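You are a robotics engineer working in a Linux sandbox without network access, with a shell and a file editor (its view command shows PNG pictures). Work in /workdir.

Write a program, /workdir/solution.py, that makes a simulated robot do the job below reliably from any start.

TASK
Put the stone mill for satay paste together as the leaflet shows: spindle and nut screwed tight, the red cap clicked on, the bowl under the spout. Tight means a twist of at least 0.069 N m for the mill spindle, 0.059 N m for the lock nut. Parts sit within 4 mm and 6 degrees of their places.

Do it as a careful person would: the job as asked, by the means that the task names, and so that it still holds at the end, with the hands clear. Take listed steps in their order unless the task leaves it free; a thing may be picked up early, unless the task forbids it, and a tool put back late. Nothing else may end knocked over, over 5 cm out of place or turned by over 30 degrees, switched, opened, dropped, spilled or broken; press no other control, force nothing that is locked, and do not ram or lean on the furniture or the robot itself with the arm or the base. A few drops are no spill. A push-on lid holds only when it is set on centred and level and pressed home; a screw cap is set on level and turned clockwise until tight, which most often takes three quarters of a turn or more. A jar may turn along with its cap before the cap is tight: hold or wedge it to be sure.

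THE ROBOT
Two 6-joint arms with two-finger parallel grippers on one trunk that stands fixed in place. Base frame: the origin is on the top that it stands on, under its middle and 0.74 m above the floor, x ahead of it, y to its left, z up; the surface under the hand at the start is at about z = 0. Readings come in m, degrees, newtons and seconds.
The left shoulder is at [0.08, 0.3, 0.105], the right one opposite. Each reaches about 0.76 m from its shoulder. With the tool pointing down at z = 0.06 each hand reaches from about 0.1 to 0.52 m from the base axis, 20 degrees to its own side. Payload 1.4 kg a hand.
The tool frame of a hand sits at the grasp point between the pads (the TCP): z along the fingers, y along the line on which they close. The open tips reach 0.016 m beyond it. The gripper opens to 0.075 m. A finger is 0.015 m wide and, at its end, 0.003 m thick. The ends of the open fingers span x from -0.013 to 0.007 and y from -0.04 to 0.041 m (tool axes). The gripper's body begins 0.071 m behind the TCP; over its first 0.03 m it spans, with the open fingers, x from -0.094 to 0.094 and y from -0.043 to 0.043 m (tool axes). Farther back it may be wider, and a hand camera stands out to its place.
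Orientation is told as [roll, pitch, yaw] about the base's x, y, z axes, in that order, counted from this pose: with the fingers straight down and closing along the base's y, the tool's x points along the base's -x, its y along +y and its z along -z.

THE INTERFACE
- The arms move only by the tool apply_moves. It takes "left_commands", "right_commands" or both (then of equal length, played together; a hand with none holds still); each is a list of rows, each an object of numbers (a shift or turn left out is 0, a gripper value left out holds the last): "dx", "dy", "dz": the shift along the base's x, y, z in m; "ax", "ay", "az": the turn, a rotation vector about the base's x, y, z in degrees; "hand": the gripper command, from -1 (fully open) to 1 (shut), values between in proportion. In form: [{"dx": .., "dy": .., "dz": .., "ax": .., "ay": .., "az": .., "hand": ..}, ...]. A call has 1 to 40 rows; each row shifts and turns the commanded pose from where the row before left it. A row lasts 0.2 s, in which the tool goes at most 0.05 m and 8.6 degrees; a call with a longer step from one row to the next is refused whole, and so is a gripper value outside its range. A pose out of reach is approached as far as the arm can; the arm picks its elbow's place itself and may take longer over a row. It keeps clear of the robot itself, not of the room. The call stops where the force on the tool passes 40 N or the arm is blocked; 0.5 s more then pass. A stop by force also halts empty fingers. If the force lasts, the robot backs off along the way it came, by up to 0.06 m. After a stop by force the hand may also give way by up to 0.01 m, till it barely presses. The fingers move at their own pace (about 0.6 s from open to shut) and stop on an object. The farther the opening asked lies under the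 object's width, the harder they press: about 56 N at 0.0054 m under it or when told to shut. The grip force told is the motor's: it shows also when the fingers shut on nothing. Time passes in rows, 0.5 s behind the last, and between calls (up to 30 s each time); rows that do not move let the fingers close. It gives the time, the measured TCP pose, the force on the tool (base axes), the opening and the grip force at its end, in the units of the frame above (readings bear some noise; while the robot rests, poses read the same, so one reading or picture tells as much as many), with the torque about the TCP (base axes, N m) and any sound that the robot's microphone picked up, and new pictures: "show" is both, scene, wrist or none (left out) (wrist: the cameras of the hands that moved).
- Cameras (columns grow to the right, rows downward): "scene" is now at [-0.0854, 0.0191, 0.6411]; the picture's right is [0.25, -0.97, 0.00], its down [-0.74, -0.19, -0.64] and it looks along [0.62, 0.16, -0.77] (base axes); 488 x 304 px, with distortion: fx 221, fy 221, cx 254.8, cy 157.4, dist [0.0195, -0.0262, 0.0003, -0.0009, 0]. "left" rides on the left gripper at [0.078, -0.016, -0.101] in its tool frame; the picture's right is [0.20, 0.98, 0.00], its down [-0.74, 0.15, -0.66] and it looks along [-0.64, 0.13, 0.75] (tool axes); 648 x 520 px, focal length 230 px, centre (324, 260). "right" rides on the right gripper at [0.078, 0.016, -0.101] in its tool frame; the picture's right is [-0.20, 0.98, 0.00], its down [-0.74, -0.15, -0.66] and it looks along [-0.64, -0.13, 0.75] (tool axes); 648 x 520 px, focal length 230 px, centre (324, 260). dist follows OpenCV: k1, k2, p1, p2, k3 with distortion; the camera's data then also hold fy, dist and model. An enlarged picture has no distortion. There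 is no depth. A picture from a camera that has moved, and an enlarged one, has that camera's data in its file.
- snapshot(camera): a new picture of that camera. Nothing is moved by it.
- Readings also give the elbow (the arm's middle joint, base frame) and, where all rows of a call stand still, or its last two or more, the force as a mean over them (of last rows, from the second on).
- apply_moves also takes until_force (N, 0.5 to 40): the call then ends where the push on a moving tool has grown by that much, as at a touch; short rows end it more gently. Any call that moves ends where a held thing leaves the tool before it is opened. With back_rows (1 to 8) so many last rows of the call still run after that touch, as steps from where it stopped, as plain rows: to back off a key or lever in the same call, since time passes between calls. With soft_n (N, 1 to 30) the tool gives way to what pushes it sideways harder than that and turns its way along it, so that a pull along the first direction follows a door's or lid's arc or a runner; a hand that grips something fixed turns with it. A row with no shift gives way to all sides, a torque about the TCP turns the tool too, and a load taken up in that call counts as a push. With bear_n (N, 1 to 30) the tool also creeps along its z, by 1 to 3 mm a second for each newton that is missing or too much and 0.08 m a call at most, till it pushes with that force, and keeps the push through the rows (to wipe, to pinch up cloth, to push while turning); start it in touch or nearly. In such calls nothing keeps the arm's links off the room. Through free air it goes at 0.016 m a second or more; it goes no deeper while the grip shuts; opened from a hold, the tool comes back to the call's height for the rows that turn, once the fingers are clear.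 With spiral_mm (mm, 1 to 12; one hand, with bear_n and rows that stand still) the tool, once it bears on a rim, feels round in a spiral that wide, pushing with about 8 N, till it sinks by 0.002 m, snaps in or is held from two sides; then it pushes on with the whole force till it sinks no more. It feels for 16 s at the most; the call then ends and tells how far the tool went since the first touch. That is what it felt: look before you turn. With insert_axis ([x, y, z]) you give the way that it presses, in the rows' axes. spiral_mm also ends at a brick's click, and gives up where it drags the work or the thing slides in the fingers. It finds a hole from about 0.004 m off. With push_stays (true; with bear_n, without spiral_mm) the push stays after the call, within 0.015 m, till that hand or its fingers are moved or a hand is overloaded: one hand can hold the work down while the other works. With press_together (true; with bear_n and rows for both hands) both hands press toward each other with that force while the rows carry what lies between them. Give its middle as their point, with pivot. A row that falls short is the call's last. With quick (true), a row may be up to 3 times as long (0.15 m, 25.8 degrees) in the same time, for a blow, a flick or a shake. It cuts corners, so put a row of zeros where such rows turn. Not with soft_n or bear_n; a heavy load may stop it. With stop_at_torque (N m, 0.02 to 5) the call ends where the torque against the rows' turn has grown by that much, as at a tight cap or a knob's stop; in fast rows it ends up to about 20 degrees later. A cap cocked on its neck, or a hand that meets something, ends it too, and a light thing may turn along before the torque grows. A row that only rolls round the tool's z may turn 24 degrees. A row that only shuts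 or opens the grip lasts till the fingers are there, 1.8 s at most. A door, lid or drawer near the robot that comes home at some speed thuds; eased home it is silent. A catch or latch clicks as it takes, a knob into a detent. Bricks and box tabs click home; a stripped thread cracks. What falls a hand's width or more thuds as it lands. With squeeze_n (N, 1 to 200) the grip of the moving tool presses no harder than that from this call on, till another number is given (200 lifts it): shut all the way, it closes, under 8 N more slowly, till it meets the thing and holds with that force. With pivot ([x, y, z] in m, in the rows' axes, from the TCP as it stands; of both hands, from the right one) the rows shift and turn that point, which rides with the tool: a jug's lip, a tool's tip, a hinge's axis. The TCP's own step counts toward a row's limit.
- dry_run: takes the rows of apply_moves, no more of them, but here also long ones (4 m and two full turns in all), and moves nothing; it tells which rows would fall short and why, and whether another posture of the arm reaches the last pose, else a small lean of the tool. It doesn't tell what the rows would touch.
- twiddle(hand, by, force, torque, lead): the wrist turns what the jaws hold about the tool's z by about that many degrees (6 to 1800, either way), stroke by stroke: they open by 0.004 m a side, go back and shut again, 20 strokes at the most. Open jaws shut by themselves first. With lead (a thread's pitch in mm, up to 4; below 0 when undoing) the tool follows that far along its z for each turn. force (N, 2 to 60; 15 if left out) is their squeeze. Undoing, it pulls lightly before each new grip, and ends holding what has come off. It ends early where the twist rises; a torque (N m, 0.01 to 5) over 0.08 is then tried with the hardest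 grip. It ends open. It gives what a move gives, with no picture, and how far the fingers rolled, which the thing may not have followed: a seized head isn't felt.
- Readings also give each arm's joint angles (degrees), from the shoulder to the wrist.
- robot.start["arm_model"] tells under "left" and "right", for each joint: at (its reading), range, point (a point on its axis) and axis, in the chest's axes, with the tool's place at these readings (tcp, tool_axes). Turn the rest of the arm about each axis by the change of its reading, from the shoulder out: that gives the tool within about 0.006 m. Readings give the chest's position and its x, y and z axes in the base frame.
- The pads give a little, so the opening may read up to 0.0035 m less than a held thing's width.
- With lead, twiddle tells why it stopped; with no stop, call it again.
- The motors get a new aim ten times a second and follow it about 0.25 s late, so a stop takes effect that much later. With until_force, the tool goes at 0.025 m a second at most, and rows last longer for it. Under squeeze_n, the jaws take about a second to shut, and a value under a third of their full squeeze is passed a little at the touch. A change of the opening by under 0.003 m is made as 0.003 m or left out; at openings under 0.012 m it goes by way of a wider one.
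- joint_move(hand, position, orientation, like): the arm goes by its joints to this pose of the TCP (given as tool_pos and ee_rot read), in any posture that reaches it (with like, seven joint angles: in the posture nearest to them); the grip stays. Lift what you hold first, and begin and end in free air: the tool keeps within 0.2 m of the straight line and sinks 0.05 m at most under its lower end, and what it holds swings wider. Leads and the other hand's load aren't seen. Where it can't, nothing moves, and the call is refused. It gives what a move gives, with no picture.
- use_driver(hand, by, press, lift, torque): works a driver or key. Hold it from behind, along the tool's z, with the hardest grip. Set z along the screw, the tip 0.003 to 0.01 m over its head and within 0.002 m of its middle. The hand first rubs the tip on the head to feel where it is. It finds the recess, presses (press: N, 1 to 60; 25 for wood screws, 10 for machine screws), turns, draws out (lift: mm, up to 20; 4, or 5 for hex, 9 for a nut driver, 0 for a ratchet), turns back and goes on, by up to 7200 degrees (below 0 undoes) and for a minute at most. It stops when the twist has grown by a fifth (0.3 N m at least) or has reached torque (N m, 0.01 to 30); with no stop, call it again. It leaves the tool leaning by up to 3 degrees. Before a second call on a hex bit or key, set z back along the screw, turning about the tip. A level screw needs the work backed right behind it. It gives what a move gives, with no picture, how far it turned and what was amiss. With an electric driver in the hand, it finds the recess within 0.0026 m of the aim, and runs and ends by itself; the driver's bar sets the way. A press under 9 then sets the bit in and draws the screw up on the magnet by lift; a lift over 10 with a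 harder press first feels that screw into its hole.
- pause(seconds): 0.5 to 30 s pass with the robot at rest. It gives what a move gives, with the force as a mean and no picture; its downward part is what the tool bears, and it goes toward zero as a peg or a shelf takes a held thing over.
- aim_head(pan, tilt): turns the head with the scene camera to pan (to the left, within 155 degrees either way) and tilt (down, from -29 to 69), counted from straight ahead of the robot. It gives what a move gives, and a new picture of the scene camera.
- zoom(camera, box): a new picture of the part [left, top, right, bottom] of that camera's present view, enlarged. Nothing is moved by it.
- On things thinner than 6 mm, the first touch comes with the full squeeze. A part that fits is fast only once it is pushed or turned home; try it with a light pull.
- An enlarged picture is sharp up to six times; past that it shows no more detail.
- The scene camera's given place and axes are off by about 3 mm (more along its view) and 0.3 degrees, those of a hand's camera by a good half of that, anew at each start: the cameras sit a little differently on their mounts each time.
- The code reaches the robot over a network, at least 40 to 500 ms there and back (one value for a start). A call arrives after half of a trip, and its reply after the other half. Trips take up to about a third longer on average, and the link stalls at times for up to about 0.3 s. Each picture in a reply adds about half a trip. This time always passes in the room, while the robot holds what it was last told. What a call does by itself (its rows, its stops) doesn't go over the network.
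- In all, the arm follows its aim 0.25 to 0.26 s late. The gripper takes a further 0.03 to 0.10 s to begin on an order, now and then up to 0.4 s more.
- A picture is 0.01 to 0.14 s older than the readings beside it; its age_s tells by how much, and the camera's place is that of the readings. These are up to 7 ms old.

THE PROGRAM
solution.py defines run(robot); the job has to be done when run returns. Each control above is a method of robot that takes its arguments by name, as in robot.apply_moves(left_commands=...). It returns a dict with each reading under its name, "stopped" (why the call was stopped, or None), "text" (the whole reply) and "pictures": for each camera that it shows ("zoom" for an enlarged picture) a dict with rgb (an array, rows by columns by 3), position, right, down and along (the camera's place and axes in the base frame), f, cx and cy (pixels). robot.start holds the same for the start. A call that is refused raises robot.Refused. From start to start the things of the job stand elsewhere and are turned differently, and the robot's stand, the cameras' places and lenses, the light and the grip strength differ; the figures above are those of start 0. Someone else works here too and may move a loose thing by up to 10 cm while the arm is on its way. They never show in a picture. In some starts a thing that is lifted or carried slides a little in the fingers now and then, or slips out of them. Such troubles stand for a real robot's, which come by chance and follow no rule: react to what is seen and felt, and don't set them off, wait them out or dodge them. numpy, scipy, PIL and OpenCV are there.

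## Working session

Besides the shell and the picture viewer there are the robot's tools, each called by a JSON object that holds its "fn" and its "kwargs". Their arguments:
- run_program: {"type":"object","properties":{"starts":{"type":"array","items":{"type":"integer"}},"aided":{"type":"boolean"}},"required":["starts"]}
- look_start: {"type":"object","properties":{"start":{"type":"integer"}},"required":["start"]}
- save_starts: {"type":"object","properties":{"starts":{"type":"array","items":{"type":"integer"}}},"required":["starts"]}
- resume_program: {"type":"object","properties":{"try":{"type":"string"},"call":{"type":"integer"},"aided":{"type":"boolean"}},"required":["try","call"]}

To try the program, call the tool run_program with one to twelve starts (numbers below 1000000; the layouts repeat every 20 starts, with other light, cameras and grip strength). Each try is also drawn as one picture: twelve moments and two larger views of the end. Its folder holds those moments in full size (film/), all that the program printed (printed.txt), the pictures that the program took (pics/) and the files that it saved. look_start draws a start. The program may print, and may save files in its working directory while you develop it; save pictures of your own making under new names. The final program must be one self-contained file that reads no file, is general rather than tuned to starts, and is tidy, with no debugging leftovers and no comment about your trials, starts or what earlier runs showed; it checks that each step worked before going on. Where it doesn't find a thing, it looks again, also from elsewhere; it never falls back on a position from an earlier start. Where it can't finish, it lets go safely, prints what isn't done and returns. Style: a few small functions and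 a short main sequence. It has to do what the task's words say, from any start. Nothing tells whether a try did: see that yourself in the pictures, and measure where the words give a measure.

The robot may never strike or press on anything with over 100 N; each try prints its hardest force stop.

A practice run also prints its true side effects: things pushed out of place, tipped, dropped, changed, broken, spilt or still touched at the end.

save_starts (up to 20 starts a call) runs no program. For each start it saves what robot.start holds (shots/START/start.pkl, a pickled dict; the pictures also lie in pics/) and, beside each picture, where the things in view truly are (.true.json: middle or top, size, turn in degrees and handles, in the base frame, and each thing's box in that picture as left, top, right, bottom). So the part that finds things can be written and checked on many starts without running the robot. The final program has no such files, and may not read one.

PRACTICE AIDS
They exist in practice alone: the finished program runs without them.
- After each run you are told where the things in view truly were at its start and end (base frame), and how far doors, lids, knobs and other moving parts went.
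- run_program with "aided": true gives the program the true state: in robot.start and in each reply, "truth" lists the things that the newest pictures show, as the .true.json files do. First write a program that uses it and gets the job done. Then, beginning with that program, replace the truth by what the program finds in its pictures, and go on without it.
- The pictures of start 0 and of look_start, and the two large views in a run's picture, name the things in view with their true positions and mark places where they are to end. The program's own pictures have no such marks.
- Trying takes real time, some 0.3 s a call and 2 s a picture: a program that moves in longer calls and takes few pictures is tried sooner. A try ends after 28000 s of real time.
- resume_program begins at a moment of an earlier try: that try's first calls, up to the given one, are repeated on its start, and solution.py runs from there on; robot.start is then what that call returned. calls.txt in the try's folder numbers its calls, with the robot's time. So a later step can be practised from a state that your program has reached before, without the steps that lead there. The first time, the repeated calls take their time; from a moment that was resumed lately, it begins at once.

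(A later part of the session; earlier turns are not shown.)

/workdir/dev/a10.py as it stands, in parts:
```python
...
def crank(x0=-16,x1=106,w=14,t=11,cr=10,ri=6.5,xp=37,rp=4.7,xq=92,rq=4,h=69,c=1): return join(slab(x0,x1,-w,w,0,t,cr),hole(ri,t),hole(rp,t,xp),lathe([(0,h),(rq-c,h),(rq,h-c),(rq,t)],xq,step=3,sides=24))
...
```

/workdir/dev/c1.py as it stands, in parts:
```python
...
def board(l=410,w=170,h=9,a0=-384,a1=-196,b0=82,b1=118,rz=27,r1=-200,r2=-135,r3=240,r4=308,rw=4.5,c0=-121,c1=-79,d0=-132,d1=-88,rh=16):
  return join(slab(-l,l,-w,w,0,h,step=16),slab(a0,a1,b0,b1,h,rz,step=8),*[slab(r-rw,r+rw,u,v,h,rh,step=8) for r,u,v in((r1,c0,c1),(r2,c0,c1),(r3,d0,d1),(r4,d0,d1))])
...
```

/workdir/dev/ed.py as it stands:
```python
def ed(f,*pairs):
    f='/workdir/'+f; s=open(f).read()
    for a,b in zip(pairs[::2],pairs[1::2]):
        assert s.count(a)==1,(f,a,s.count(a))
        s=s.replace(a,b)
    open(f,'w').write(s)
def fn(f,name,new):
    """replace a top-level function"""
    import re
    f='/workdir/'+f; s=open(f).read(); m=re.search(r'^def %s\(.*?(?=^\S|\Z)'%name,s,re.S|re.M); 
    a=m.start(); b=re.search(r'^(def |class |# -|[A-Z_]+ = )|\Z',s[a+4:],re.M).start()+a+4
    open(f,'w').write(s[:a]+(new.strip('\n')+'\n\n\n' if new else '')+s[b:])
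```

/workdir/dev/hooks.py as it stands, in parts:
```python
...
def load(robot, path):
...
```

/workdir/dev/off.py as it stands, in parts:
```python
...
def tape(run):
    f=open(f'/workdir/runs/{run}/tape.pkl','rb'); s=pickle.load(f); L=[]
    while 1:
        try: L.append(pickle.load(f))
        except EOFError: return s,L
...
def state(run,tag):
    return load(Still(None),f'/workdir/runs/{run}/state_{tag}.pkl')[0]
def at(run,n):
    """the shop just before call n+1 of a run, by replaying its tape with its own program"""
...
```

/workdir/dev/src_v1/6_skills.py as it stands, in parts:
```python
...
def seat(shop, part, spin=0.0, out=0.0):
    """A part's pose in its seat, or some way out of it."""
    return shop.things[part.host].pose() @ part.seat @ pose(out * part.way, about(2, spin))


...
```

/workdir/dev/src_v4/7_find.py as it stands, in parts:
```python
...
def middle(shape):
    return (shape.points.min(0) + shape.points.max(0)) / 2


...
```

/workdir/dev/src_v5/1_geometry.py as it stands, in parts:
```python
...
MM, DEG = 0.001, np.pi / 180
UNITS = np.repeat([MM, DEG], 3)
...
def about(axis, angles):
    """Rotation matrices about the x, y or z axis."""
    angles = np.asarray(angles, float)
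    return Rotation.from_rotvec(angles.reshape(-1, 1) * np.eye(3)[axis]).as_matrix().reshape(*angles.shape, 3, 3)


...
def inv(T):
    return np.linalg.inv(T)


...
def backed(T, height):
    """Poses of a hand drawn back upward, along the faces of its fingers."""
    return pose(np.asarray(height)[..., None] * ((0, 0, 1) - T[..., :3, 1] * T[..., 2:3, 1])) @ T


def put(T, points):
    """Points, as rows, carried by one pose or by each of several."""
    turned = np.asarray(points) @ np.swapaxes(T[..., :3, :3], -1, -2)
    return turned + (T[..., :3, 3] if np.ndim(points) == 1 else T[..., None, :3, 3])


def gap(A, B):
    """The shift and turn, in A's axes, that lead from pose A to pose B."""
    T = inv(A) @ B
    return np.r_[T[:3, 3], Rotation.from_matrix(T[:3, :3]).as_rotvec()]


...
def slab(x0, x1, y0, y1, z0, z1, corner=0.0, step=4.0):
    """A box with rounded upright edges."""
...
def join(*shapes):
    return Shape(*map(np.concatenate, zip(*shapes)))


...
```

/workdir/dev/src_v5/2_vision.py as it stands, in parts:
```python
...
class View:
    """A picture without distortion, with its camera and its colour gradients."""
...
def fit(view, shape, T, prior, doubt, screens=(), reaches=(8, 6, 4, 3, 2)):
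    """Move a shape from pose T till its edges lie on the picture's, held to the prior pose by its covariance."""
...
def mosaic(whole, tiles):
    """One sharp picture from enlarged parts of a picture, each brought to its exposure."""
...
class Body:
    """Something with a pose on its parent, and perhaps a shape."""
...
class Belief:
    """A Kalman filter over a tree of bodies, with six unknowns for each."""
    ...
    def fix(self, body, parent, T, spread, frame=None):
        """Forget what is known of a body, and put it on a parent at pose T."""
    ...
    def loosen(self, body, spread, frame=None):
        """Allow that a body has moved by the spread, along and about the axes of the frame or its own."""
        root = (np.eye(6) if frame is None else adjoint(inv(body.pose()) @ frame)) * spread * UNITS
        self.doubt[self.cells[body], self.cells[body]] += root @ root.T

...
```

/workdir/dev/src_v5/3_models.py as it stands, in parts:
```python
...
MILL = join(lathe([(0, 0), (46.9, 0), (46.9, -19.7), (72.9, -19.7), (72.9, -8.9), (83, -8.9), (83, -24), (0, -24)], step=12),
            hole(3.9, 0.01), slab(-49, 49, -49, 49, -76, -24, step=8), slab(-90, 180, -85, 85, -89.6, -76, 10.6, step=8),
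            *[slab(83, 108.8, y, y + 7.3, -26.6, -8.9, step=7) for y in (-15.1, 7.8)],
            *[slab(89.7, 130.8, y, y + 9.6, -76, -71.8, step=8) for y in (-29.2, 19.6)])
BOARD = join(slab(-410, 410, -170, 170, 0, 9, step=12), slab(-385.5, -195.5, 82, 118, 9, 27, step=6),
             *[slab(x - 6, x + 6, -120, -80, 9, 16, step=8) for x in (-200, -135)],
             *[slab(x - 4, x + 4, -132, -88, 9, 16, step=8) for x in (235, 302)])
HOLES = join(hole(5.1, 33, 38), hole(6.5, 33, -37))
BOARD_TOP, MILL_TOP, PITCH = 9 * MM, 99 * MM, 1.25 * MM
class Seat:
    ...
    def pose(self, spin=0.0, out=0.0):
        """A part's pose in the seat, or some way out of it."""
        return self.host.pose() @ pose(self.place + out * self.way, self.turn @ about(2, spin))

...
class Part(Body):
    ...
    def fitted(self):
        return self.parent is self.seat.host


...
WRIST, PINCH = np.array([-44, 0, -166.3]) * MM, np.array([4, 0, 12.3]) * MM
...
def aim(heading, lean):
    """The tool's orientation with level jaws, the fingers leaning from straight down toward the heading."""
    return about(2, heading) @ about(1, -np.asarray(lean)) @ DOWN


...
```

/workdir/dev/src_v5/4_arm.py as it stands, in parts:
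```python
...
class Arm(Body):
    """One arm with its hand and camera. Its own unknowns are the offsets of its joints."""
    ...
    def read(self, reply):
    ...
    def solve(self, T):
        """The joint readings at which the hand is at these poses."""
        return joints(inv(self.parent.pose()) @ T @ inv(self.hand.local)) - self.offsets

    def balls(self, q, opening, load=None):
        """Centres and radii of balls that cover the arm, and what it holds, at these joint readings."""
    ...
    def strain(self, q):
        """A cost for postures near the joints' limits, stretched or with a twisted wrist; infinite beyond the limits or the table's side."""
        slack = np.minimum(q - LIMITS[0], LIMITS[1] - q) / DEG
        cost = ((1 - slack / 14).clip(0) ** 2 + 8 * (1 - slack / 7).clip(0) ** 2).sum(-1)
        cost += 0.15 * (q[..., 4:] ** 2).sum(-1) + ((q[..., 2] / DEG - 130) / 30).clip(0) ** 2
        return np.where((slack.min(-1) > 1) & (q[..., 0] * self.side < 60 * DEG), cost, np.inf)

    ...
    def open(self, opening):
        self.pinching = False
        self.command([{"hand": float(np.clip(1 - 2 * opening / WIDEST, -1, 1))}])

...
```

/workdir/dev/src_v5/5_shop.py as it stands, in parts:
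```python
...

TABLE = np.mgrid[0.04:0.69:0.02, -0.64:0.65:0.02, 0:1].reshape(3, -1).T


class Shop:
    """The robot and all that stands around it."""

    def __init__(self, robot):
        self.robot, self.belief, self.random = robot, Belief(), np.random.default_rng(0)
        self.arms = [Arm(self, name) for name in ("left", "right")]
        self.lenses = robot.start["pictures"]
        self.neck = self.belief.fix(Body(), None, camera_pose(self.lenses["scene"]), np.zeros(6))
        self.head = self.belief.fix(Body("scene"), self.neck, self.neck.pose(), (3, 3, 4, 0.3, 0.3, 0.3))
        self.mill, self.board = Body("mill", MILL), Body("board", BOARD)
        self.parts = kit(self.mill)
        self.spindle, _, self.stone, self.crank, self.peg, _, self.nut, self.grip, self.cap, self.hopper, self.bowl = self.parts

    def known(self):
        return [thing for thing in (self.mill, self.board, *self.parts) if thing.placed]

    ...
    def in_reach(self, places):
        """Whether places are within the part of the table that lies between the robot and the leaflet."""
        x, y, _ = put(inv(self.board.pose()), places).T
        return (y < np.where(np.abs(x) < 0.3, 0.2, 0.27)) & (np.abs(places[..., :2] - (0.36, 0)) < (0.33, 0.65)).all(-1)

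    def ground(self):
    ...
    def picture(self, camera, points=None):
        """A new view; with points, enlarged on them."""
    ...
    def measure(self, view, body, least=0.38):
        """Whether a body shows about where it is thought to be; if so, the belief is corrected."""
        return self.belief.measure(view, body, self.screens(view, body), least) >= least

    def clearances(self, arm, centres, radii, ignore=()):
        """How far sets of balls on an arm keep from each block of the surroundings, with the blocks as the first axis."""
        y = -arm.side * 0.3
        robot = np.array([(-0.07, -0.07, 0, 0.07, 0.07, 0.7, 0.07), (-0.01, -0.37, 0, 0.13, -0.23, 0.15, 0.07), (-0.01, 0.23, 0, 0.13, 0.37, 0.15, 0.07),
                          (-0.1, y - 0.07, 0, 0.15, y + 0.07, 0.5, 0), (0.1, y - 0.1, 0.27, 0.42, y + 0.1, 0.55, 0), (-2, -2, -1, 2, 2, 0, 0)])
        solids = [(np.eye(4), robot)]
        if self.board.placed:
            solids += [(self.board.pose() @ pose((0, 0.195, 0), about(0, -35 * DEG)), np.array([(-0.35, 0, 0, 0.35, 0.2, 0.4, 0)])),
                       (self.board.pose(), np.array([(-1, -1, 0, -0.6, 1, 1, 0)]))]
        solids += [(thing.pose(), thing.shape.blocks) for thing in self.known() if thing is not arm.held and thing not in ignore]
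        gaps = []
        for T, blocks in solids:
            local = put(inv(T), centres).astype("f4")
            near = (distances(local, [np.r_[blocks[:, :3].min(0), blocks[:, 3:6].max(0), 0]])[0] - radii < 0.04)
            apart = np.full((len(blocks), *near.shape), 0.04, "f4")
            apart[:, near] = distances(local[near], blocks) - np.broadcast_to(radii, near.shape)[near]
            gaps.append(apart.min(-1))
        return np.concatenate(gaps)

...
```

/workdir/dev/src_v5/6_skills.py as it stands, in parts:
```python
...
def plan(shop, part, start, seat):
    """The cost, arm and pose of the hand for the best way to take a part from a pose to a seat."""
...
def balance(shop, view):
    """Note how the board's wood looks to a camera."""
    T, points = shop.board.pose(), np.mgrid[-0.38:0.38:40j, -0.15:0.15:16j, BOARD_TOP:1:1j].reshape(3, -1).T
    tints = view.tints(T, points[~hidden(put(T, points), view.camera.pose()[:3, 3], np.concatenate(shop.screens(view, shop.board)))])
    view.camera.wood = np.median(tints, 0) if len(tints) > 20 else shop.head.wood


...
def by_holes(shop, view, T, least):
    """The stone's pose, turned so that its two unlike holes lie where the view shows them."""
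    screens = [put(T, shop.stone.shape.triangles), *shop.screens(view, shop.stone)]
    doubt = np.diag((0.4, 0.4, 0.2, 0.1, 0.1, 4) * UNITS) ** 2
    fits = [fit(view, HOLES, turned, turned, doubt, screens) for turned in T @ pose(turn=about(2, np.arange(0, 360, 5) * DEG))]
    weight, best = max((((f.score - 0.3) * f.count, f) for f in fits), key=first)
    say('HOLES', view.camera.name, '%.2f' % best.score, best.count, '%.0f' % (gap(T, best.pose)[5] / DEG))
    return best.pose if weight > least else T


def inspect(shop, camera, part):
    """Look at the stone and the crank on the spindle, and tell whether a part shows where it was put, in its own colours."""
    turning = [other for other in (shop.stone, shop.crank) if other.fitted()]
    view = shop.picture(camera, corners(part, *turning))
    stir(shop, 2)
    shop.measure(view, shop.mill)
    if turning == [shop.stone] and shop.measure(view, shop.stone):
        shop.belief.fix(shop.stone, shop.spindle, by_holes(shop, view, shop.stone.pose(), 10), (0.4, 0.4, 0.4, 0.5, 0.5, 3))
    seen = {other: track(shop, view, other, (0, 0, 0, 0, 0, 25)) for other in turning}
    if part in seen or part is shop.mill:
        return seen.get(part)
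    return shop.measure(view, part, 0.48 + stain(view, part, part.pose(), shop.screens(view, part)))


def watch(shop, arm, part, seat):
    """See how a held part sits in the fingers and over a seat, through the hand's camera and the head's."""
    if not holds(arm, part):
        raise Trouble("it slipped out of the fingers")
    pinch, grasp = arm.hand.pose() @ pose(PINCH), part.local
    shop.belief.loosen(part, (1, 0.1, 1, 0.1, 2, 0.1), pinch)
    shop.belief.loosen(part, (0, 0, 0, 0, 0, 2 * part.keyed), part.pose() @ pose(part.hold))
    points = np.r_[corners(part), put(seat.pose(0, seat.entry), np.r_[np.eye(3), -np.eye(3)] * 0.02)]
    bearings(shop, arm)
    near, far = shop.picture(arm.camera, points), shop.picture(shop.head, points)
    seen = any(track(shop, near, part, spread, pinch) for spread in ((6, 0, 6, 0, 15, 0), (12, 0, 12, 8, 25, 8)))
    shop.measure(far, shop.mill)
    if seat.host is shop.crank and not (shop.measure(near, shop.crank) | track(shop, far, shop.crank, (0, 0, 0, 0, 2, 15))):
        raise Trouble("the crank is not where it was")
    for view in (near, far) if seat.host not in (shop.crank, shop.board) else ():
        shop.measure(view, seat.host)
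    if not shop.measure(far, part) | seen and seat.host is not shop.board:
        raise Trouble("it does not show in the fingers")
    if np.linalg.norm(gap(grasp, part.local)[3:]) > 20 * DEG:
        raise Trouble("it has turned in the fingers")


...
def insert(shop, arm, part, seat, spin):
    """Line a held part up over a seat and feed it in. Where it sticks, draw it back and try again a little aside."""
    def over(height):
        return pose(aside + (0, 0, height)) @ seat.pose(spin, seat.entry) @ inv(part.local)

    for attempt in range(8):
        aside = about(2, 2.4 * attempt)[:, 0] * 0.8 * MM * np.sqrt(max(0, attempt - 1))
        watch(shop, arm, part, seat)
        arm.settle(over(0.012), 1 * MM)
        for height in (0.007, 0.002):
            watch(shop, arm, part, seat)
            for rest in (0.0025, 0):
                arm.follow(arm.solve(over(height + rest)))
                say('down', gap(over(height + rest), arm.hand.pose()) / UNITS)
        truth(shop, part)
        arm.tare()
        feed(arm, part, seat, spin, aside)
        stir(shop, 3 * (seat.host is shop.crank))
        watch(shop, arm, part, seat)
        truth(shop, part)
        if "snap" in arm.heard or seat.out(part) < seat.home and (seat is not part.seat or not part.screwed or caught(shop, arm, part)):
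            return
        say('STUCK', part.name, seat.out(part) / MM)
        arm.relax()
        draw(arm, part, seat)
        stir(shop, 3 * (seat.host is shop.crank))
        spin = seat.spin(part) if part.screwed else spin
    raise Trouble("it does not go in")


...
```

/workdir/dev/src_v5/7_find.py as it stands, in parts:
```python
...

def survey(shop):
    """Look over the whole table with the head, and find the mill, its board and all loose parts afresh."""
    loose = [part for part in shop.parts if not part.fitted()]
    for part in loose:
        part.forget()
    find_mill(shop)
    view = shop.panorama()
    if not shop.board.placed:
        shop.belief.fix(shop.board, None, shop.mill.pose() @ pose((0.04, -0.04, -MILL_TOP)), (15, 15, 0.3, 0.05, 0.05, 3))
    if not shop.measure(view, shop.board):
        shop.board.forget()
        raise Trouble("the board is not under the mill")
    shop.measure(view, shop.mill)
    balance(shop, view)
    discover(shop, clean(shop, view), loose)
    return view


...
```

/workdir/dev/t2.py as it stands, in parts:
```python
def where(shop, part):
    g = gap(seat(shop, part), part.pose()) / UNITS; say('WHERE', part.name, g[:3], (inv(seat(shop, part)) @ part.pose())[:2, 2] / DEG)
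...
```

View /tmp/a.png

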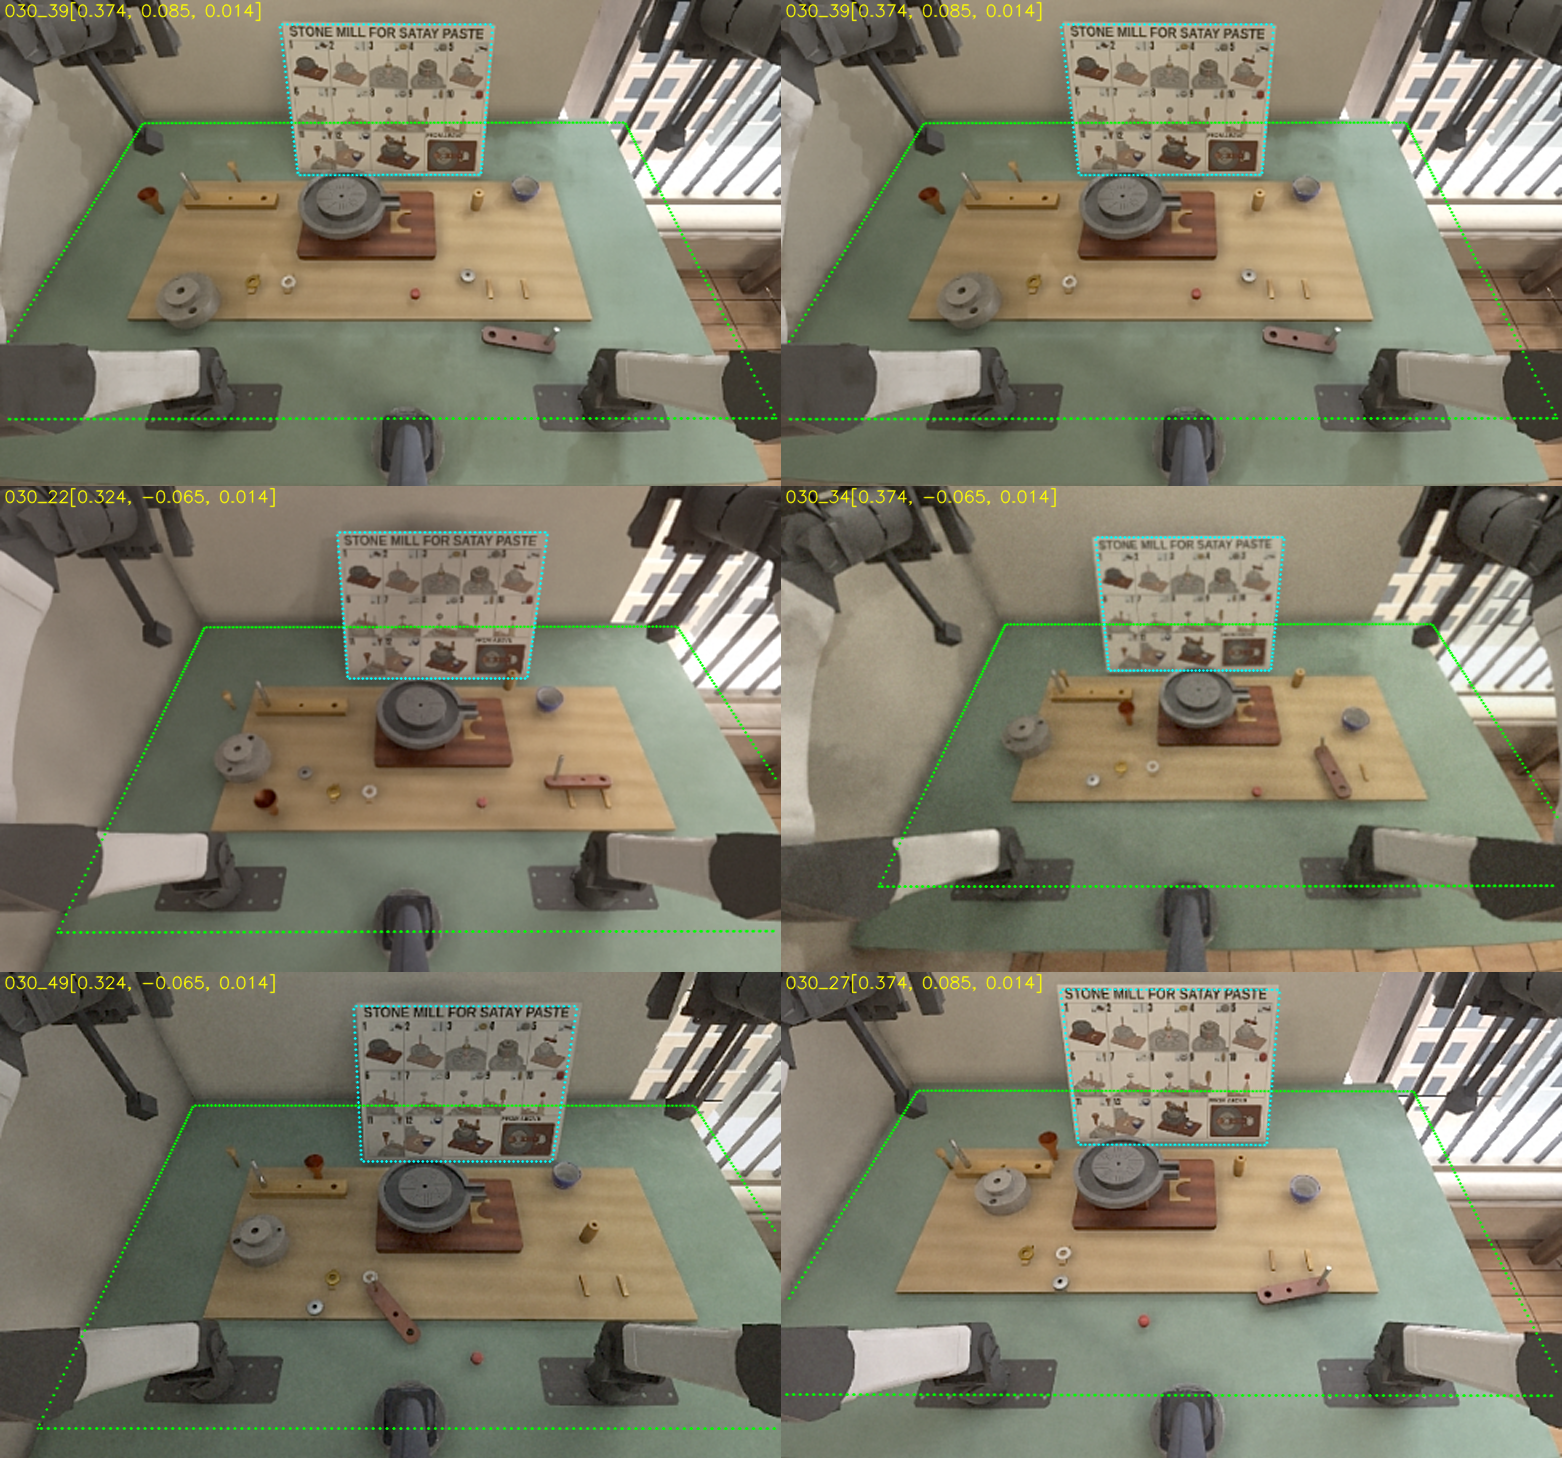

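```bash
cd /workdir/dev && export OMP_NUM_THREADS=1 OPENBLAS_NUM_THREADS=1; cat > e31.py <<'E'
from ed import *
ed('src/3_models.py','HOLES = join(','LEAFLET = slab(-210, 210, 0, 2, 0, 300, step=10)\nHOLES = join(')
ed('src/5_shop.py',
'TABLE = np.mgrid[0.04:0.69:0.02, -0.64:0.65:0.02, 0:1]','TABLE = np.mgrid[0.04:0.77:0.02, -0.68:0.69:0.02, 0:1]',
'self.mill, self.board = Body("mill", MILL), Body("board", BOARD)','self.mill, self.board, self.leaflet = Body("mill", MILL), Body("board", BOARD), Body("leaflet", LEAFLET)',
'(self.mill, self.board, *self.parts) if','(self.mill, self.board, self.leaflet, *self.parts) if',
'''        """Whether places are within the part of the table that lies between the robot and the leaflet."""
        x, y, _ = put(inv(self.board.pose()), places).T
        return (y < np.where(np.abs(x) < 0.3, 0.2, 0.27)) & (np.abs(places[..., :2] - (0.36, 0)) < (0.33, 0.65)).all(-1)
''','''        """Whether places are on the table before the robot, and not behind the leaflet."""
        (x, y, _), (across, behind, _) = (put(inv(thing.pose()), places).T for thing in (self.board, self.leaflet))
        return (places[..., 0] > 0.03) & (np.abs(x) < 0.6) & (y < 0.385) & ((np.abs(across) > 0.21) | (behind < 0.005))
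''',
'''            solids += [(self.board.pose() @ pose((0, 0.195, 0), about(0, -35 * DEG)), np.array([(-0.35, 0, 0, 0.35, 0.2, 0.4, 0)])),
                       (self.board.pose(), np.array([(-1, -1, 0, -0.6, 1, 1, 0)]))]
''','''            solids.append((self.board.pose(), WALLS))
''',
'\n\n\nclass Shop:','\nWALLS = np.array([(-1, -1, 0, -0.6, 1, 1, 0), (-1, 0.39, 0, 1, 1, 1, 0)])\n\n\nclass Shop:')
ed('src/7_find.py',
'''    shop.measure(view, shop.mill)
    balance(shop, view)
    discover''','''    shop.measure(view, shop.mill)
    find_leaflet(shop, view)
    balance(shop, view)
    discover''',
'def survey(shop):','''def find_leaflet(shop, view):
    """The leaflet leans back, somewhere behind the board."""
    T = shop.board.pose() @ pose((0, 0.198, 0.004), about(0, -30 * DEG))
    shop.belief.fix(shop.leaflet, None, T, (70, 6, 2, 1, 0.3, 2), pose(T[:3, 3], shop.board.pose()[:3, :3]))
    if shop.measure(shop.picture(shop.head), shop.leaflet):
        shop.belief.loosen(shop.leaflet, (2, 2, 2, 0.3, 0.3, 0.3))
        shop.measure(view, shop.leaflet)


def survey(shop):''')
fn('src/6_skills.py','stir','''
def stir(shop, spin=2, touched=None):
    """Allow that a touch has turned the stone and the crank, or one of them, or has tipped the crank over the stone's edge."""
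    shop.belief.loosen(shop.mill, (0.4, 0.4, 0, 0, 0, 0.2))
    for part in (shop.stone, shop.crank):
        if part.fitted():
            shop.belief.loosen(part, (0.2, 0.2, 0, 0, 0, spin * (touched in (None, part))))
    if shop.crank.fitted():
        shop.belief.loosen(shop.crank, (0, 0, 0, 0.4, 1 if shop.nut.fitted() else 3, 0), shop.crank.pose() @ pose((25.8 * MM, 0, 0)))
''')
ed('src/6_skills.py',
'''    fits = [fit(view, HOLES, turned, turned, doubt, screens) for turned in T @ pose(turn=about(2, np.arange(0, 360, 5) * DEG))]
''','''    spins = np.arange(-20, 21, 5) if shop.crank.fitted() else np.arange(0, 360, 5)
    fits = [fit(view, HOLES, turned, turned, doubt, screens) for turned in T @ pose(turn=about(2, spins * DEG))]
''',
'''    if turning == [shop.stone] and shop.measure(view, shop.stone):''','''    if turning and not shop.peg.fitted() and shop.measure(view, shop.stone):''',
'for view in (near, far) if seat.host not in','for view in (far, near) if seat.host not in',
'''        stir(shop, 3 * (seat.host is shop.crank))
        watch''','''        stir(shop, 3 * (seat.host is shop.crank), seat.host)
        watch''',
'''        stir(shop, 3 * (seat.host is shop.crank))
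        spin =''','''        stir(shop, 3, seat.host)
        spin =''')
E
python3 e31.py; cat h4.py | head -30; cat > l5.py <<'E'
from off import *
import glob
class R:
    def __init__(s,start,pic): s.start=start; s.pic=pic
    def snapshot(s,camera): return {'pictures':{'scene':s.pic}}
for run in sorted(glob.glob('/workdir/runs/0[23][0789]_start*'))[-int(sys.argv[1]):]:
    run=run.split('/')[-1]
    try: shop=state(run,'p0')
    except Exception as e: continue
    f=open(f'/workdir/runs/{run}/tape.pkl','rb'); s=pickle.load(f); L=[pickle.load(f) for _ in range(22)]
    i=[k for k,(nm,kw,r) in enumerate(L) if nm=='snapshot' and kw['camera']=='scene'][0]
    p=L[i][2]['pictures']['scene']; tiles=[r['pictures']['zoom'] for nm,kw,r in L[i-12:i]]
    shop.robot=R(s,p); shop.leaflet=Body('leaflet',LEAFLET)
    for a in shop.arms: a.read(s)
    view=View(mosaic(p,tiles),shop.head); h=shop.head.pose()
    sc=[]; m=Belief.measure
    def mm(self,*a,**k): r=m(self,*a,**k); sc.append(round(r,2)); return r
    Belief.measure=mm; t0=time.time(); find_leaflet(shop,view); Belief.measure=m
    lf=[x for x in s['truth'] if x['name']=='stone mill leaflet']
    if not lf: lf=[x for nm,kw,r in L for x in r.get('truth',[]) if x['name']=='stone mill leaflet']
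    lf=lf[0]; T=pose((*lf['centre'][:2],0),about(2,lf['yaw']*DEG))@pose((0,-.0965,.004),about(0,-30*DEG))
    print(run,np.array(sc),gap(T,shop.leaflet.pose())/UNITS,'head',gap(h,shop.head.pose())/UNITS,'%.1f'%(time.time()-t0))
E
python3 l5.py 40
```

```text
from off import *
LOG={}
def say(*a):
    if a[0]=='FOUND': LOG[a[1]]=a[2]
    if a[0]=='MILL': LOG['mill']=LOG.get('mill','')+' '+a[1]
import d2; d2.say=say
class Replay:
    def __init__(self,s):
        self.start=pickle.load(open(f'/workdir/shots/{s}/start.pkl','rb')); self.pics,self.t=survey_data(s)
        log=pickle.load(open(glob.glob(f'/workdir/runs/00[78]_start{s}/log.pkl')[-1],'rb')); self.whole=[r for t,r in log if t=='scene'][0]
    def aim_head(self,**k): return self.whole
def setup(s,parts=False):
    R=Replay(s); shop=Shop(R); m=mosaic(R.whole['pictures']['scene'],R.pics)
    for a in shop.arms: a.q=a.solve(a.rest); a.nudge(np.zeros(6))
    shop.panorama=lambda: View(m,shop.head); shop.picture=lambda *a: View(m,shop.head)
    keep=d2.discover
    if not parts: d2.discover=lambda *a: None
    v=d2.survey(shop); d2.discover=keep
    return shop,R.t,v
def report(s,shop,t,t0):
    out=['mill'+LOG.pop('mill'),'e%.0f'%(np.linalg.norm(shop.mill.pose()[:3,3]-t['stone mill base']['centre']-np.array([0,.045,.045]))/MM)]
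    for p in shop.parts:
        x=t.get(NAMES.get(p.name,p.name)); n=p.name.split()[-1]
        if p not in shop.known(): out.append(n+':LOST'); continue
        e=np.linalg.norm(put(p.pose(),middle(p.shape))-x['centre'])/MM if x else -1; tilt=np.arccos(p.pose()[2,2])/DEG
        if p.name in('crank grip','brass ring','white washer'): tilt=min(tilt,180-tilt)
        dy=(np.arctan2(*p.pose()[1::-1,0])/DEG-x['yaw']+180)%360-180 if p.keyed and x else 0
        if e>8 or e<0 or abs(tilt-x['tilt'])>9 or abs(dy)>5 or float(LOG[p.name][:4])<.55: out.append('%s:%s e%.0f t%.0f/%s y%.0f'%(n,LOG[p.name],e,tilt,x and x['tilt'],dy))
    print(s,'%.0fs'%(time.time()-t0),*out,flush=True)
if __name__=='__main__':Traceback (most recent call last):
  File "/workdir/dev/l5.py", line 11, in <module>
    i=[k for k,(nm,kw,r) in enumerate(L) if nm=='snapshot' and kw['camera']=='scene'][0]
      ~~~~~~~~~~~~~~~~~~~~~~~~~~~~~~~~~~~~~~~~~~~~~~~~~~~~~~~~~~~~~~~~~~~~~~~~~~~~~~~^^^
IndexError: list index out of range
```

```bash
cd /workdir/dev && export OMP_NUM_THREADS=1 OPENBLAS_NUM_THREADS=1; sed -i "s/^    i=\[k for.*/    i=[k for k,(nm,kw,r) in enumerate(L) if nm=='snapshot' and kw['camera']=='scene']\n    if not i or i[0]<12: continue\n    i=i[0]/" l5.py; python3 l5.py 45
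```

```text
030_start22 [0.86 0.99] [-0.26 -3.21 -0.4   0.18 -0.05  0.04] head [-0.02 -0.19  0.09 -0.02  0.   -0.01] 0.4
030_start27 [0.93 0.99] [-2.98  1.04  2.07  0.64 -0.07  0.08] head [-0.04 -0.48  0.29 -0.02 -0.   -0.  ] 0.3
030_start34 [0.84 0.98] [-3.01  0.47  1.81  0.56 -0.01  0.  ] head [-0.05 -0.49  0.31 -0.02  0.01  0.01] 0.4
030_start39 [0.88 0.98] [ 3.25  0.87  1.49  0.48 -0.14  0.32] head [ 0.04 -0.39  0.25 -0.02 -0.01 -0.02] 0.4
030_start41 [0.86 0.98] [-1.33 -0.48  0.77  0.62  0.18 -0.43] head [-0.03 -0.43  0.28 -0.02  0.    0.01] 0.3
030_start43 [0.89 0.98] [ 0.28 -1.26 -0.02  0.52 -0.11  0.29] head [-0.   -0.73  0.58 -0.01  0.   -0.01] 0.4
030_start49 [0.79 0.98] [ 5.08  1.39  1.38  0.5   0.18 -0.42] head [-0.01 -0.25  0.19  0.01 -0.    0.01] 0.3
030_start57 [0.88 0.99] [-2.36 -0.15  1.14  0.48 -0.02  0.07] head [-0.02 -0.26  0.06 -0.03  0.   -0.  ] 0.3
030_start58 [0.75 0.99] [ 5.42 -0.87  1.11  0.25 -0.13  0.27] head [-0.01 -0.14  0.11  0.    0.    0.01] 0.4
030_start60 [0.84 0.98] [-2.03  1.92  2.7   0.12 -0.15  0.18] head [ 0.02 -0.12  0.12  0.   -0.    0.  ] 0.3
030_start65 [0.77 0.98] [ 0.53 -0.23  1.73  0.19  0.06 -0.07] head [ 0.01 -0.14  0.13  0.   -0.   -0.  ] 0.4
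030_start77 [0.88 0.98] [-2.5  -0.64  0.95  0.58 -0.09  0.12] head [-0.03 -0.21  0.01 -0.03  0.   -0.  ] 0.4
```

```bash
cd /workdir/dev && export OMP_NUM_THREADS=1 OPENBLAS_NUM_THREADS=1; python3 - <<'E'
from ed import *
ed('src/7_find.py','pose((0, 0.198, 0.004), about(0, -30 * DEG))','pose((0, 0.198, 0.005), about(0, -29.5 * DEG))','(70, 6, 2, 1, 0.3, 2)','(70, 6, 3, 1, 0.5, 2)')
E
cat >> off.py <<'E'

def with_leaflet(shop,run,n=None):
    run=run.replace('_','_start') if 'start' not in run else run
    f=open(f'/workdir/runs/{run}/tape.pkl','rb'); s=pickle.load(f); L=s['truth']+[x for _ in range(n or 22) for x in pickle.load(f)[2].get('truth',[])]
    lf=[x for x in L if x['name']=='stone mill leaflet'][-1]; shop.leaflet=Body('leaflet',LEAFLET)
    shop.belief.fix(shop.leaflet,None,pose((*lf['centre'][:2],0),about(2,lf['yaw']*DEG))@pose((0,-.0965,.005),about(0,-29.5*DEG)),np.ones(6)); return shop
E
cat > l6.py <<'E'
from off import *
Arm.allows=lambda s,T: True
for run,n,k in (('030_57',866,7),('030_57',954,7),('030_77',958,7),('030_39',858,4),('030_39',900,4)):
    shop=with_leaflet(at(run,n),run,n); p=shop.parts[k]
    print(run,n,p.name,p.middle()*1e3,p.pose()[:3,2])
    c,a,h=plan(shop,p,p.pose(),p.seat); print('  direct',c,a and a.name)
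    hold=p.hold.copy()
    for dz in ((-14,-7,0,7,14) if k==7 else (0,)):
        p.hold=hold+(0,0,dz*MM)
        opts=pose(p.hold,aim((np.arange(-180,180,5)*DEG)[:,None],np.arange(-180,180,5)*DEG).reshape(-1,3,3))@pose(-PINCH); hands=p.pose()@opts
        for arm in shop.arms:
            q=arm.solve(backed(hands,np.c_[[0,.05]])); st=arm.strain(q).max(0); ok=np.isfinite(st)&(np.abs(hands[:,2,1])<.75)
            if not ok.any(): continue
            g=shop.clearances(arm,*arm.balls(q[:,ok],p.width+.012),[p]).min((0,1))
            for i in np.argsort(-g)[:2]:
                H=hands[ok][i]; print('   dz',dz,arm.name,'gap %.1f strain %.1f'%(g[i]*1e3,st[ok][i]),'z',H[:3,2],'y',H[:3,1],'lean %.0f'%(np.arccos(-opts[ok][i][2,2])/DEG),q[0][ok][i]/DEG)
    p.hold=hold
E
python3 l6.py
```

```text
030_57 866 crank grip [562.61 -20.8   25.76] [0.73 0.01 0.69]
  direct inf None
   dz -14 left gap -15.4 strain 0.2 z [ 0.69 -0.03 -0.73] y [ 0.01  1.   -0.03] lean 90 [-37.6   39.85 132.05  45.24  21.69 -26.68]
   dz -14 left gap -16.2 strain 1.1 z [ 0.68  0.06 -0.73] y [-0.05  1.    0.04] lean 90 [-38.91  35.73 140.18  37.83  26.72 -29.12]
   dz -14 right gap 2.8 strain 0.0 z [ 0.47  0.62 -0.63] y [-0.43  0.78  0.45] lean 85 [ 20.29  49.53 108.08  68.78  26.54  10.07]
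   dz -14 right gap -2.8 strain 0.1 z [ 0.43  0.68 -0.59] y [-0.47  0.73  0.5 ] lean 85 [ 18.74  48.47 108.01  70.69  32.51   9.04]
   dz -7 left gap -10.6 strain 0.3 z [ 0.69 -0.03 -0.73] y [ 0.01  1.   -0.03] lean 90 [-37.25  38.88 134.88  43.5   21.48 -26.37]
   dz -7 left gap -16.2 strain 5.8 z [ 0.74  0.14 -0.66] y [-0.1   0.99  0.1 ] lean 95 [-40.75  34.3  141.71  38.53  34.66 -29.8 ]
   dz -7 right gap 1.3 strain 0.1 z [ 0.43  0.68 -0.59] y [-0.47  0.73  0.5 ] lean 85 [ 18.55  47.86 110.27  68.95  32.65   8.89]
   dz -7 right gap -1.2 strain 0.0 z [ 0.47  0.62 -0.63] y [-0.43  0.78  0.45] lean 85 [ 20.08  48.91 110.35  67.06  26.69   9.9 ]
   dz 0 left gap -13.7 strain 0.5 z [ 0.69 -0.03 -0.73] y [ 0.01  1.   -0.03] lean 90 [-36.9   37.8  137.92  41.66  21.27 -26.07]
   dz 0 left gap -18.0 strain 0.4 z [ 0.79  0.14 -0.59] y [-0.1   0.99  0.1 ] lean 100 [-41.35  37.47 133.89  48.17  37.67 -27.14]
   dz 0 right gap 0.2 strain 0.1 z [ 0.43  0.68 -0.59] y [-0.47  0.73  0.5 ] lean 85 [ 18.35  47.2  112.62  67.18  32.79   8.73]
   dz 0 right gap -0.5 strain 0.0 z [ 0.53  0.62 -0.57] y [-0.43  0.78  0.45] lean 90 [ 20.11  51.05 104.64  75.92  25.36  12.04]
   dz 7 left gap -9.8 strain 1.4 z [ 0.69 -0.03 -0.73] y [ 0.01  1.   -0.03] lean 90 [-36.56  36.59 141.22  39.69  21.06 -25.78]
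   dz 7 left gap -13.3 strain 0.2 z [ 0.75 -0.03 -0.66] y [ 0.01  1.   -0.03] lean 95 [-37.48  41.01 130.45  50.53  24.05 -24.61]
   dz 7 right gap -0.3 strain 0.0 z [ 0.53  0.62 -0.57] y [-0.43  0.78  0.45] lean 90 [ 19.9   50.49 106.82  74.25  25.53  11.89]
   dz 7 right gap -1.4 strain 0.1 z [ 0.5   0.69 -0.53] y [-0.47  0.73  0.5 ] lean 90 [ 18.31  49.37 106.69  76.53  31.6   11.48]
   dz 14 left gap -9.1 strain 0.2 z [ 0.75 -0.03 -0.66] y [ 0.01  1.   -0.03] lean 95 [-37.13  40.07 133.21  48.83  23.81 -24.32]
   dz 14 left gap -9.3 strain 3.1 z [ 0.75  0.06 -0.66] y [-0.05  1.    0.04] lean 95 [-38.46  35.94 141.4   41.53  29.04 -26.31]
   dz 14 right gap -2.3 strain 0.0 z [ 0.53  0.62 -0.57] y [-0.43  0.78  0.45] lean 90 [ 19.69  49.88 109.06  72.56  25.7   11.75]
   dz 14 right gap -2.4 strain 0.1 z [ 0.5   0.69 -0.53] y [-0.47  0.73  0.5 ] lean 90 [ 18.12  48.78 108.93  74.82  31.75  11.34]
030_57 954 crank grip [566.76 -12.34  16.79] [-0.91 -0.41 -0.  ]
  direct 17.38130674640379 right
   dz -14 left gap -2.5 strain 1.3 z [ 0.61  0.04 -0.79] y [-0.39  0.88 -0.26] lean 55 [-32.84  31.74 149.37  29.96  19.25 -52.97]
   dz -14 left gap -4.5 strain 0.4 z [ 0.67  0.08 -0.74] y [-0.39  0.88 -0.26] lean 50 [-34.29  35.19 141.2   37.16  24.19 -53.14]
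   dz -14 right gap 2.1 strain 0.0 z [ 0.5   0.61 -0.61] y [-0.35  0.79  0.5 ] lean 45 [ 20.57  43.95 116.58  67.91  25.1   16.32]
   dz -14 right gap 1.9 strain 0.1 z [ 0.48  0.66 -0.58] y [-0.34  0.75  0.57] lean 45 [ 19.24  43.29 115.72  70.5   29.39  19.51]
   dz -7 left gap 0.5 strain 7.4 z [ 0.41 -0.27 -0.87] y [-0.37  0.83 -0.43] lean 75 [-25.97  26.93 158.8   22.46  -5.8  -51.47]
   dz -7 left gap -1.4 strain 2.0 z [ 0.36 -0.38 -0.85] y [-0.35  0.79 -0.5 ] lean 80 [-23.73  27.81 155.12  26.06 -13.78 -50.65]
   dz -7 right gap 1.5 strain 0.1 z [ 0.48  0.66 -0.58] y [-0.34  0.75  0.57] lean 45 [ 19.19  44.84 112.91  71.74  29.43  19.47]
   dz -7 right gap 1.1 strain 0.0 z [ 0.5   0.61 -0.61] y [-0.35  0.79  0.5 ] lean 45 [ 20.53  45.53 113.75  69.15  25.13  16.29]
   dz 0 left gap 0.5 strain 1.3 z [ 0.41 -0.27 -0.87] y [-0.37  0.83 -0.43] lean 75 [-26.54  29.36 154.12  24.75  -5.53 -51.98]
   dz 0 left gap -4.1 strain 0.7 z [ 0.36 -0.38 -0.85] y [-0.35  0.79 -0.5 ] lean 80 [-24.29  30.09 150.75  28.26 -13.51 -51.15]
   dz 0 right gap 0.7 strain 0.1 z [ 0.46  0.7  -0.54] y [-0.31  0.7   0.64] lean 45 [ 17.85  45.46 109.39  75.91  33.66  22.86]
   dz 0 right gap 0.4 strain 0.1 z [ 0.48  0.66 -0.58] y [-0.34  0.75  0.57] lean 45 [ 19.13  46.35 110.21  72.92  29.47  19.42]
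   dz 7 left gap -4.7 strain 0.7 z [ 0.41 -0.27 -0.87] y [-0.37  0.83 -0.43] lean 75 [-27.13  31.42 150.21  26.64  -5.26 -52.5 ]
   dz 7 left gap -6.1 strain 0.5 z [ 0.36 -0.38 -0.85] y [-0.35  0.79 -0.5 ] lean 80 [-24.85  32.06 146.99  30.15 -13.24 -51.65]
   dz 7 right gap 0.7 strain 0.1 z [ 0.46  0.7  -0.54] y [-0.31  0.7   0.64] lean 45 [ 17.77  46.9  106.8   77.03  33.72  22.81]
   dz 7 right gap -0.4 strain 0.1 z [ 0.44  0.74 -0.5 ] y [-0.29  0.65  0.7 ] lean 45 [ 16.57  45.8  106.    80.5   37.76  26.57]
   dz 14 left gap -9.5 strain 2.7 z [ 0.29 -0.42 -0.86] y [-0.35  0.79 -0.5 ] lean 85 [-24.22  27.4  155.9   22.76 -17.59 -50.33]
   dz 14 left gap -10.2 strain 0.3 z [ 0.36 -0.38 -0.85] y [-0.35  0.79 -0.5 ] lean 80 [-25.43  33.84 143.64  31.82 -12.96 -52.17]
   dz 14 right gap 0.7 strain 0.1 z [ 0.46  0.7  -0.54] y [-0.31  0.7   0.64] lean 45 [ 17.69  48.3  104.29  78.11  33.78  22.75]
   dz 14 right gap -0.4 strain 0.1 z [ 0.44  0.74 -0.5 ] y [-0.29  0.65  0.7 ] lean 45 [ 16.47  47.17 103.51  81.57  37.84  26.5 ]
030_77 958 crank grip [562.11 -19.84  25.71] [0.72 0.01 0.69]
  direct inf None
   dz -14 left gap -15.6 strain 0.8 z [ 0.63 -0.05 -0.78] y [ 0.03  1.   -0.04] lean 85 [-36.38  36.24 140.5   37.08  17.96 -26.83]
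   dz -14 left gap -17.1 strain 0.1 z [ 0.69 -0.05 -0.72] y [ 0.03  1.   -0.04] lean 90 [-37.34  40.81 129.8   47.56  21.01 -26.01]
   dz -14 right gap 1.9 strain 0.0 z [ 0.48  0.6  -0.63] y [-0.43  0.79  0.43] lean 85 [ 20.71  49.83 107.76  68.88  25.07  10.21]
   dz -14 right gap -0.5 strain 0.1 z [ 0.38  0.66 -0.65] y [-0.47  0.74  0.48] lean 80 [ 19.05  45.56 116.35  59.69  32.13   6.29]
   dz -7 left gap -12.2 strain 0.2 z [ 0.69 -0.05 -0.72] y [ 0.03  1.   -0.04] lean 90 [-36.99  39.92 132.51  45.86  20.8  -25.71]
   dz -7 left gap -12.9 strain 1.2 z [ 0.69  0.04 -0.72] y [-0.04  1.    0.02] lean 90 [-38.31  35.91 140.46  38.63  25.9  -28.08]
   dz -7 right gap 0.7 strain 0.1 z [ 0.44  0.67 -0.59] y [-0.47  0.74  0.48] lean 85 [ 18.94  48.25 109.86  69.08  31.2    8.97]
   dz -7 right gap -1.1 strain 0.0 z [ 0.48  0.6  -0.63] y [-0.43  0.79  0.43] lean 85 [ 20.5   49.23 110.01  67.18  25.23  10.05]
   dz 0 left gap -13.5 strain 0.3 z [ 0.69 -0.05 -0.72] y [ 0.03  1.   -0.04] lean 90 [-36.64  38.92 135.4   44.07  20.58 -25.42]
   dz 0 left gap -18.3 strain 5.3 z [ 0.75  0.13 -0.65] y [-0.1   0.99  0.09] lean 95 [-40.16  34.67 141.65  39.65  33.85 -28.69]
   dz 0 right gap 1.0 strain 0.1 z [ 0.44  0.67 -0.59] y [-0.47  0.74  0.48] lean 85 [ 18.74  47.61 112.17  67.32  31.34   8.82]
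   dz 0 right gap -1.2 strain 0.0 z [ 0.55  0.61 -0.58] y [-0.43  0.79  0.43] lean 90 [ 20.54  51.36 104.34  75.95  23.89  12.07]
   dz 7 left gap -9.8 strain 0.6 z [ 0.69 -0.05 -0.72] y [ 0.03  1.   -0.04] lean 90 [-36.3   37.81 138.51  42.18  20.37 -25.13]
   dz 7 left gap -14.9 strain 0.1 z [ 0.75 -0.04 -0.66] y [ 0.03  1.   -0.04] lean 95 [-37.22  41.95 128.26  52.8   23.32 -24.  ]
   dz 7 right gap 0.5 strain 0.0 z [ 0.55  0.61 -0.58] y [-0.43  0.79  0.43] lean 90 [ 20.32  50.82 106.49  74.29  24.06  11.92]
   dz 7 right gap -0.8 strain 0.1 z [ 0.51  0.67 -0.54] y [-0.47  0.74  0.48] lean 90 [ 18.71  49.76 106.3   76.57  30.15  11.44]
   dz 14 left gap -10.0 strain 0.2 z [ 0.75 -0.04 -0.66] y [ 0.03  1.   -0.04] lean 95 [-36.87  41.08 130.9   51.14  23.08 -23.72]
   dz 14 left gap -10.7 strain 0.7 z [ 0.75  0.04 -0.66] y [-0.04  1.    0.02] lean 95 [-38.22  37.28 138.49  44.2   28.37 -25.66]
   dz 14 right gap -0.9 strain 3.2 z [ 0.41  0.44 -0.8 ] y [-0.32  0.89  0.33] lean 75 [ 22.42  37.07 142.79  34.36  16.73   9.28]
   dz 14 right gap -1.7 strain 0.0 z [ 0.55  0.61 -0.58] y [-0.43  0.79  0.43] lean 90 [ 20.11  50.23 108.7   72.61  24.23  11.78]
030_39 858 drive peg [549.32 378.09  13.94] [ 0.93  0.32 -0.16]
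  direct inf None
   dz 0 left gap 6.1 strain 0.3 z [ 0.33  0.13 -0.94] y [-0.32  0.95  0.02] lean 120 [  8.64  42.82 132.75  26.76   5.2   -7.48]
   dz 0 left gap 6.1 strain 0.0 z [ 0.61  0.22 -0.76] y [-0.32  0.95  0.02] lean 140 [ 7.29 60.4  96.56 65.14  8.77 -6.42]
030_39 900 drive peg [547.32 379.76  13.26] [ 0.94  0.3  -0.17]
  direct inf None
   dz 0 left gap 5.4 strain 0.2 z [ 0.33  0.09 -0.94] y [-0.31  0.95 -0.02] lean 120 [  9.61  42.96 132.49  26.81   2.91  -6.55]
   dz 0 left gap 5.3 strain 0.0 z [ 0.62  0.18 -0.76] y [-0.31  0.95 -0.02] lean 140 [ 8.4  60.65 96.34 65.05  6.29 -6.38]
```

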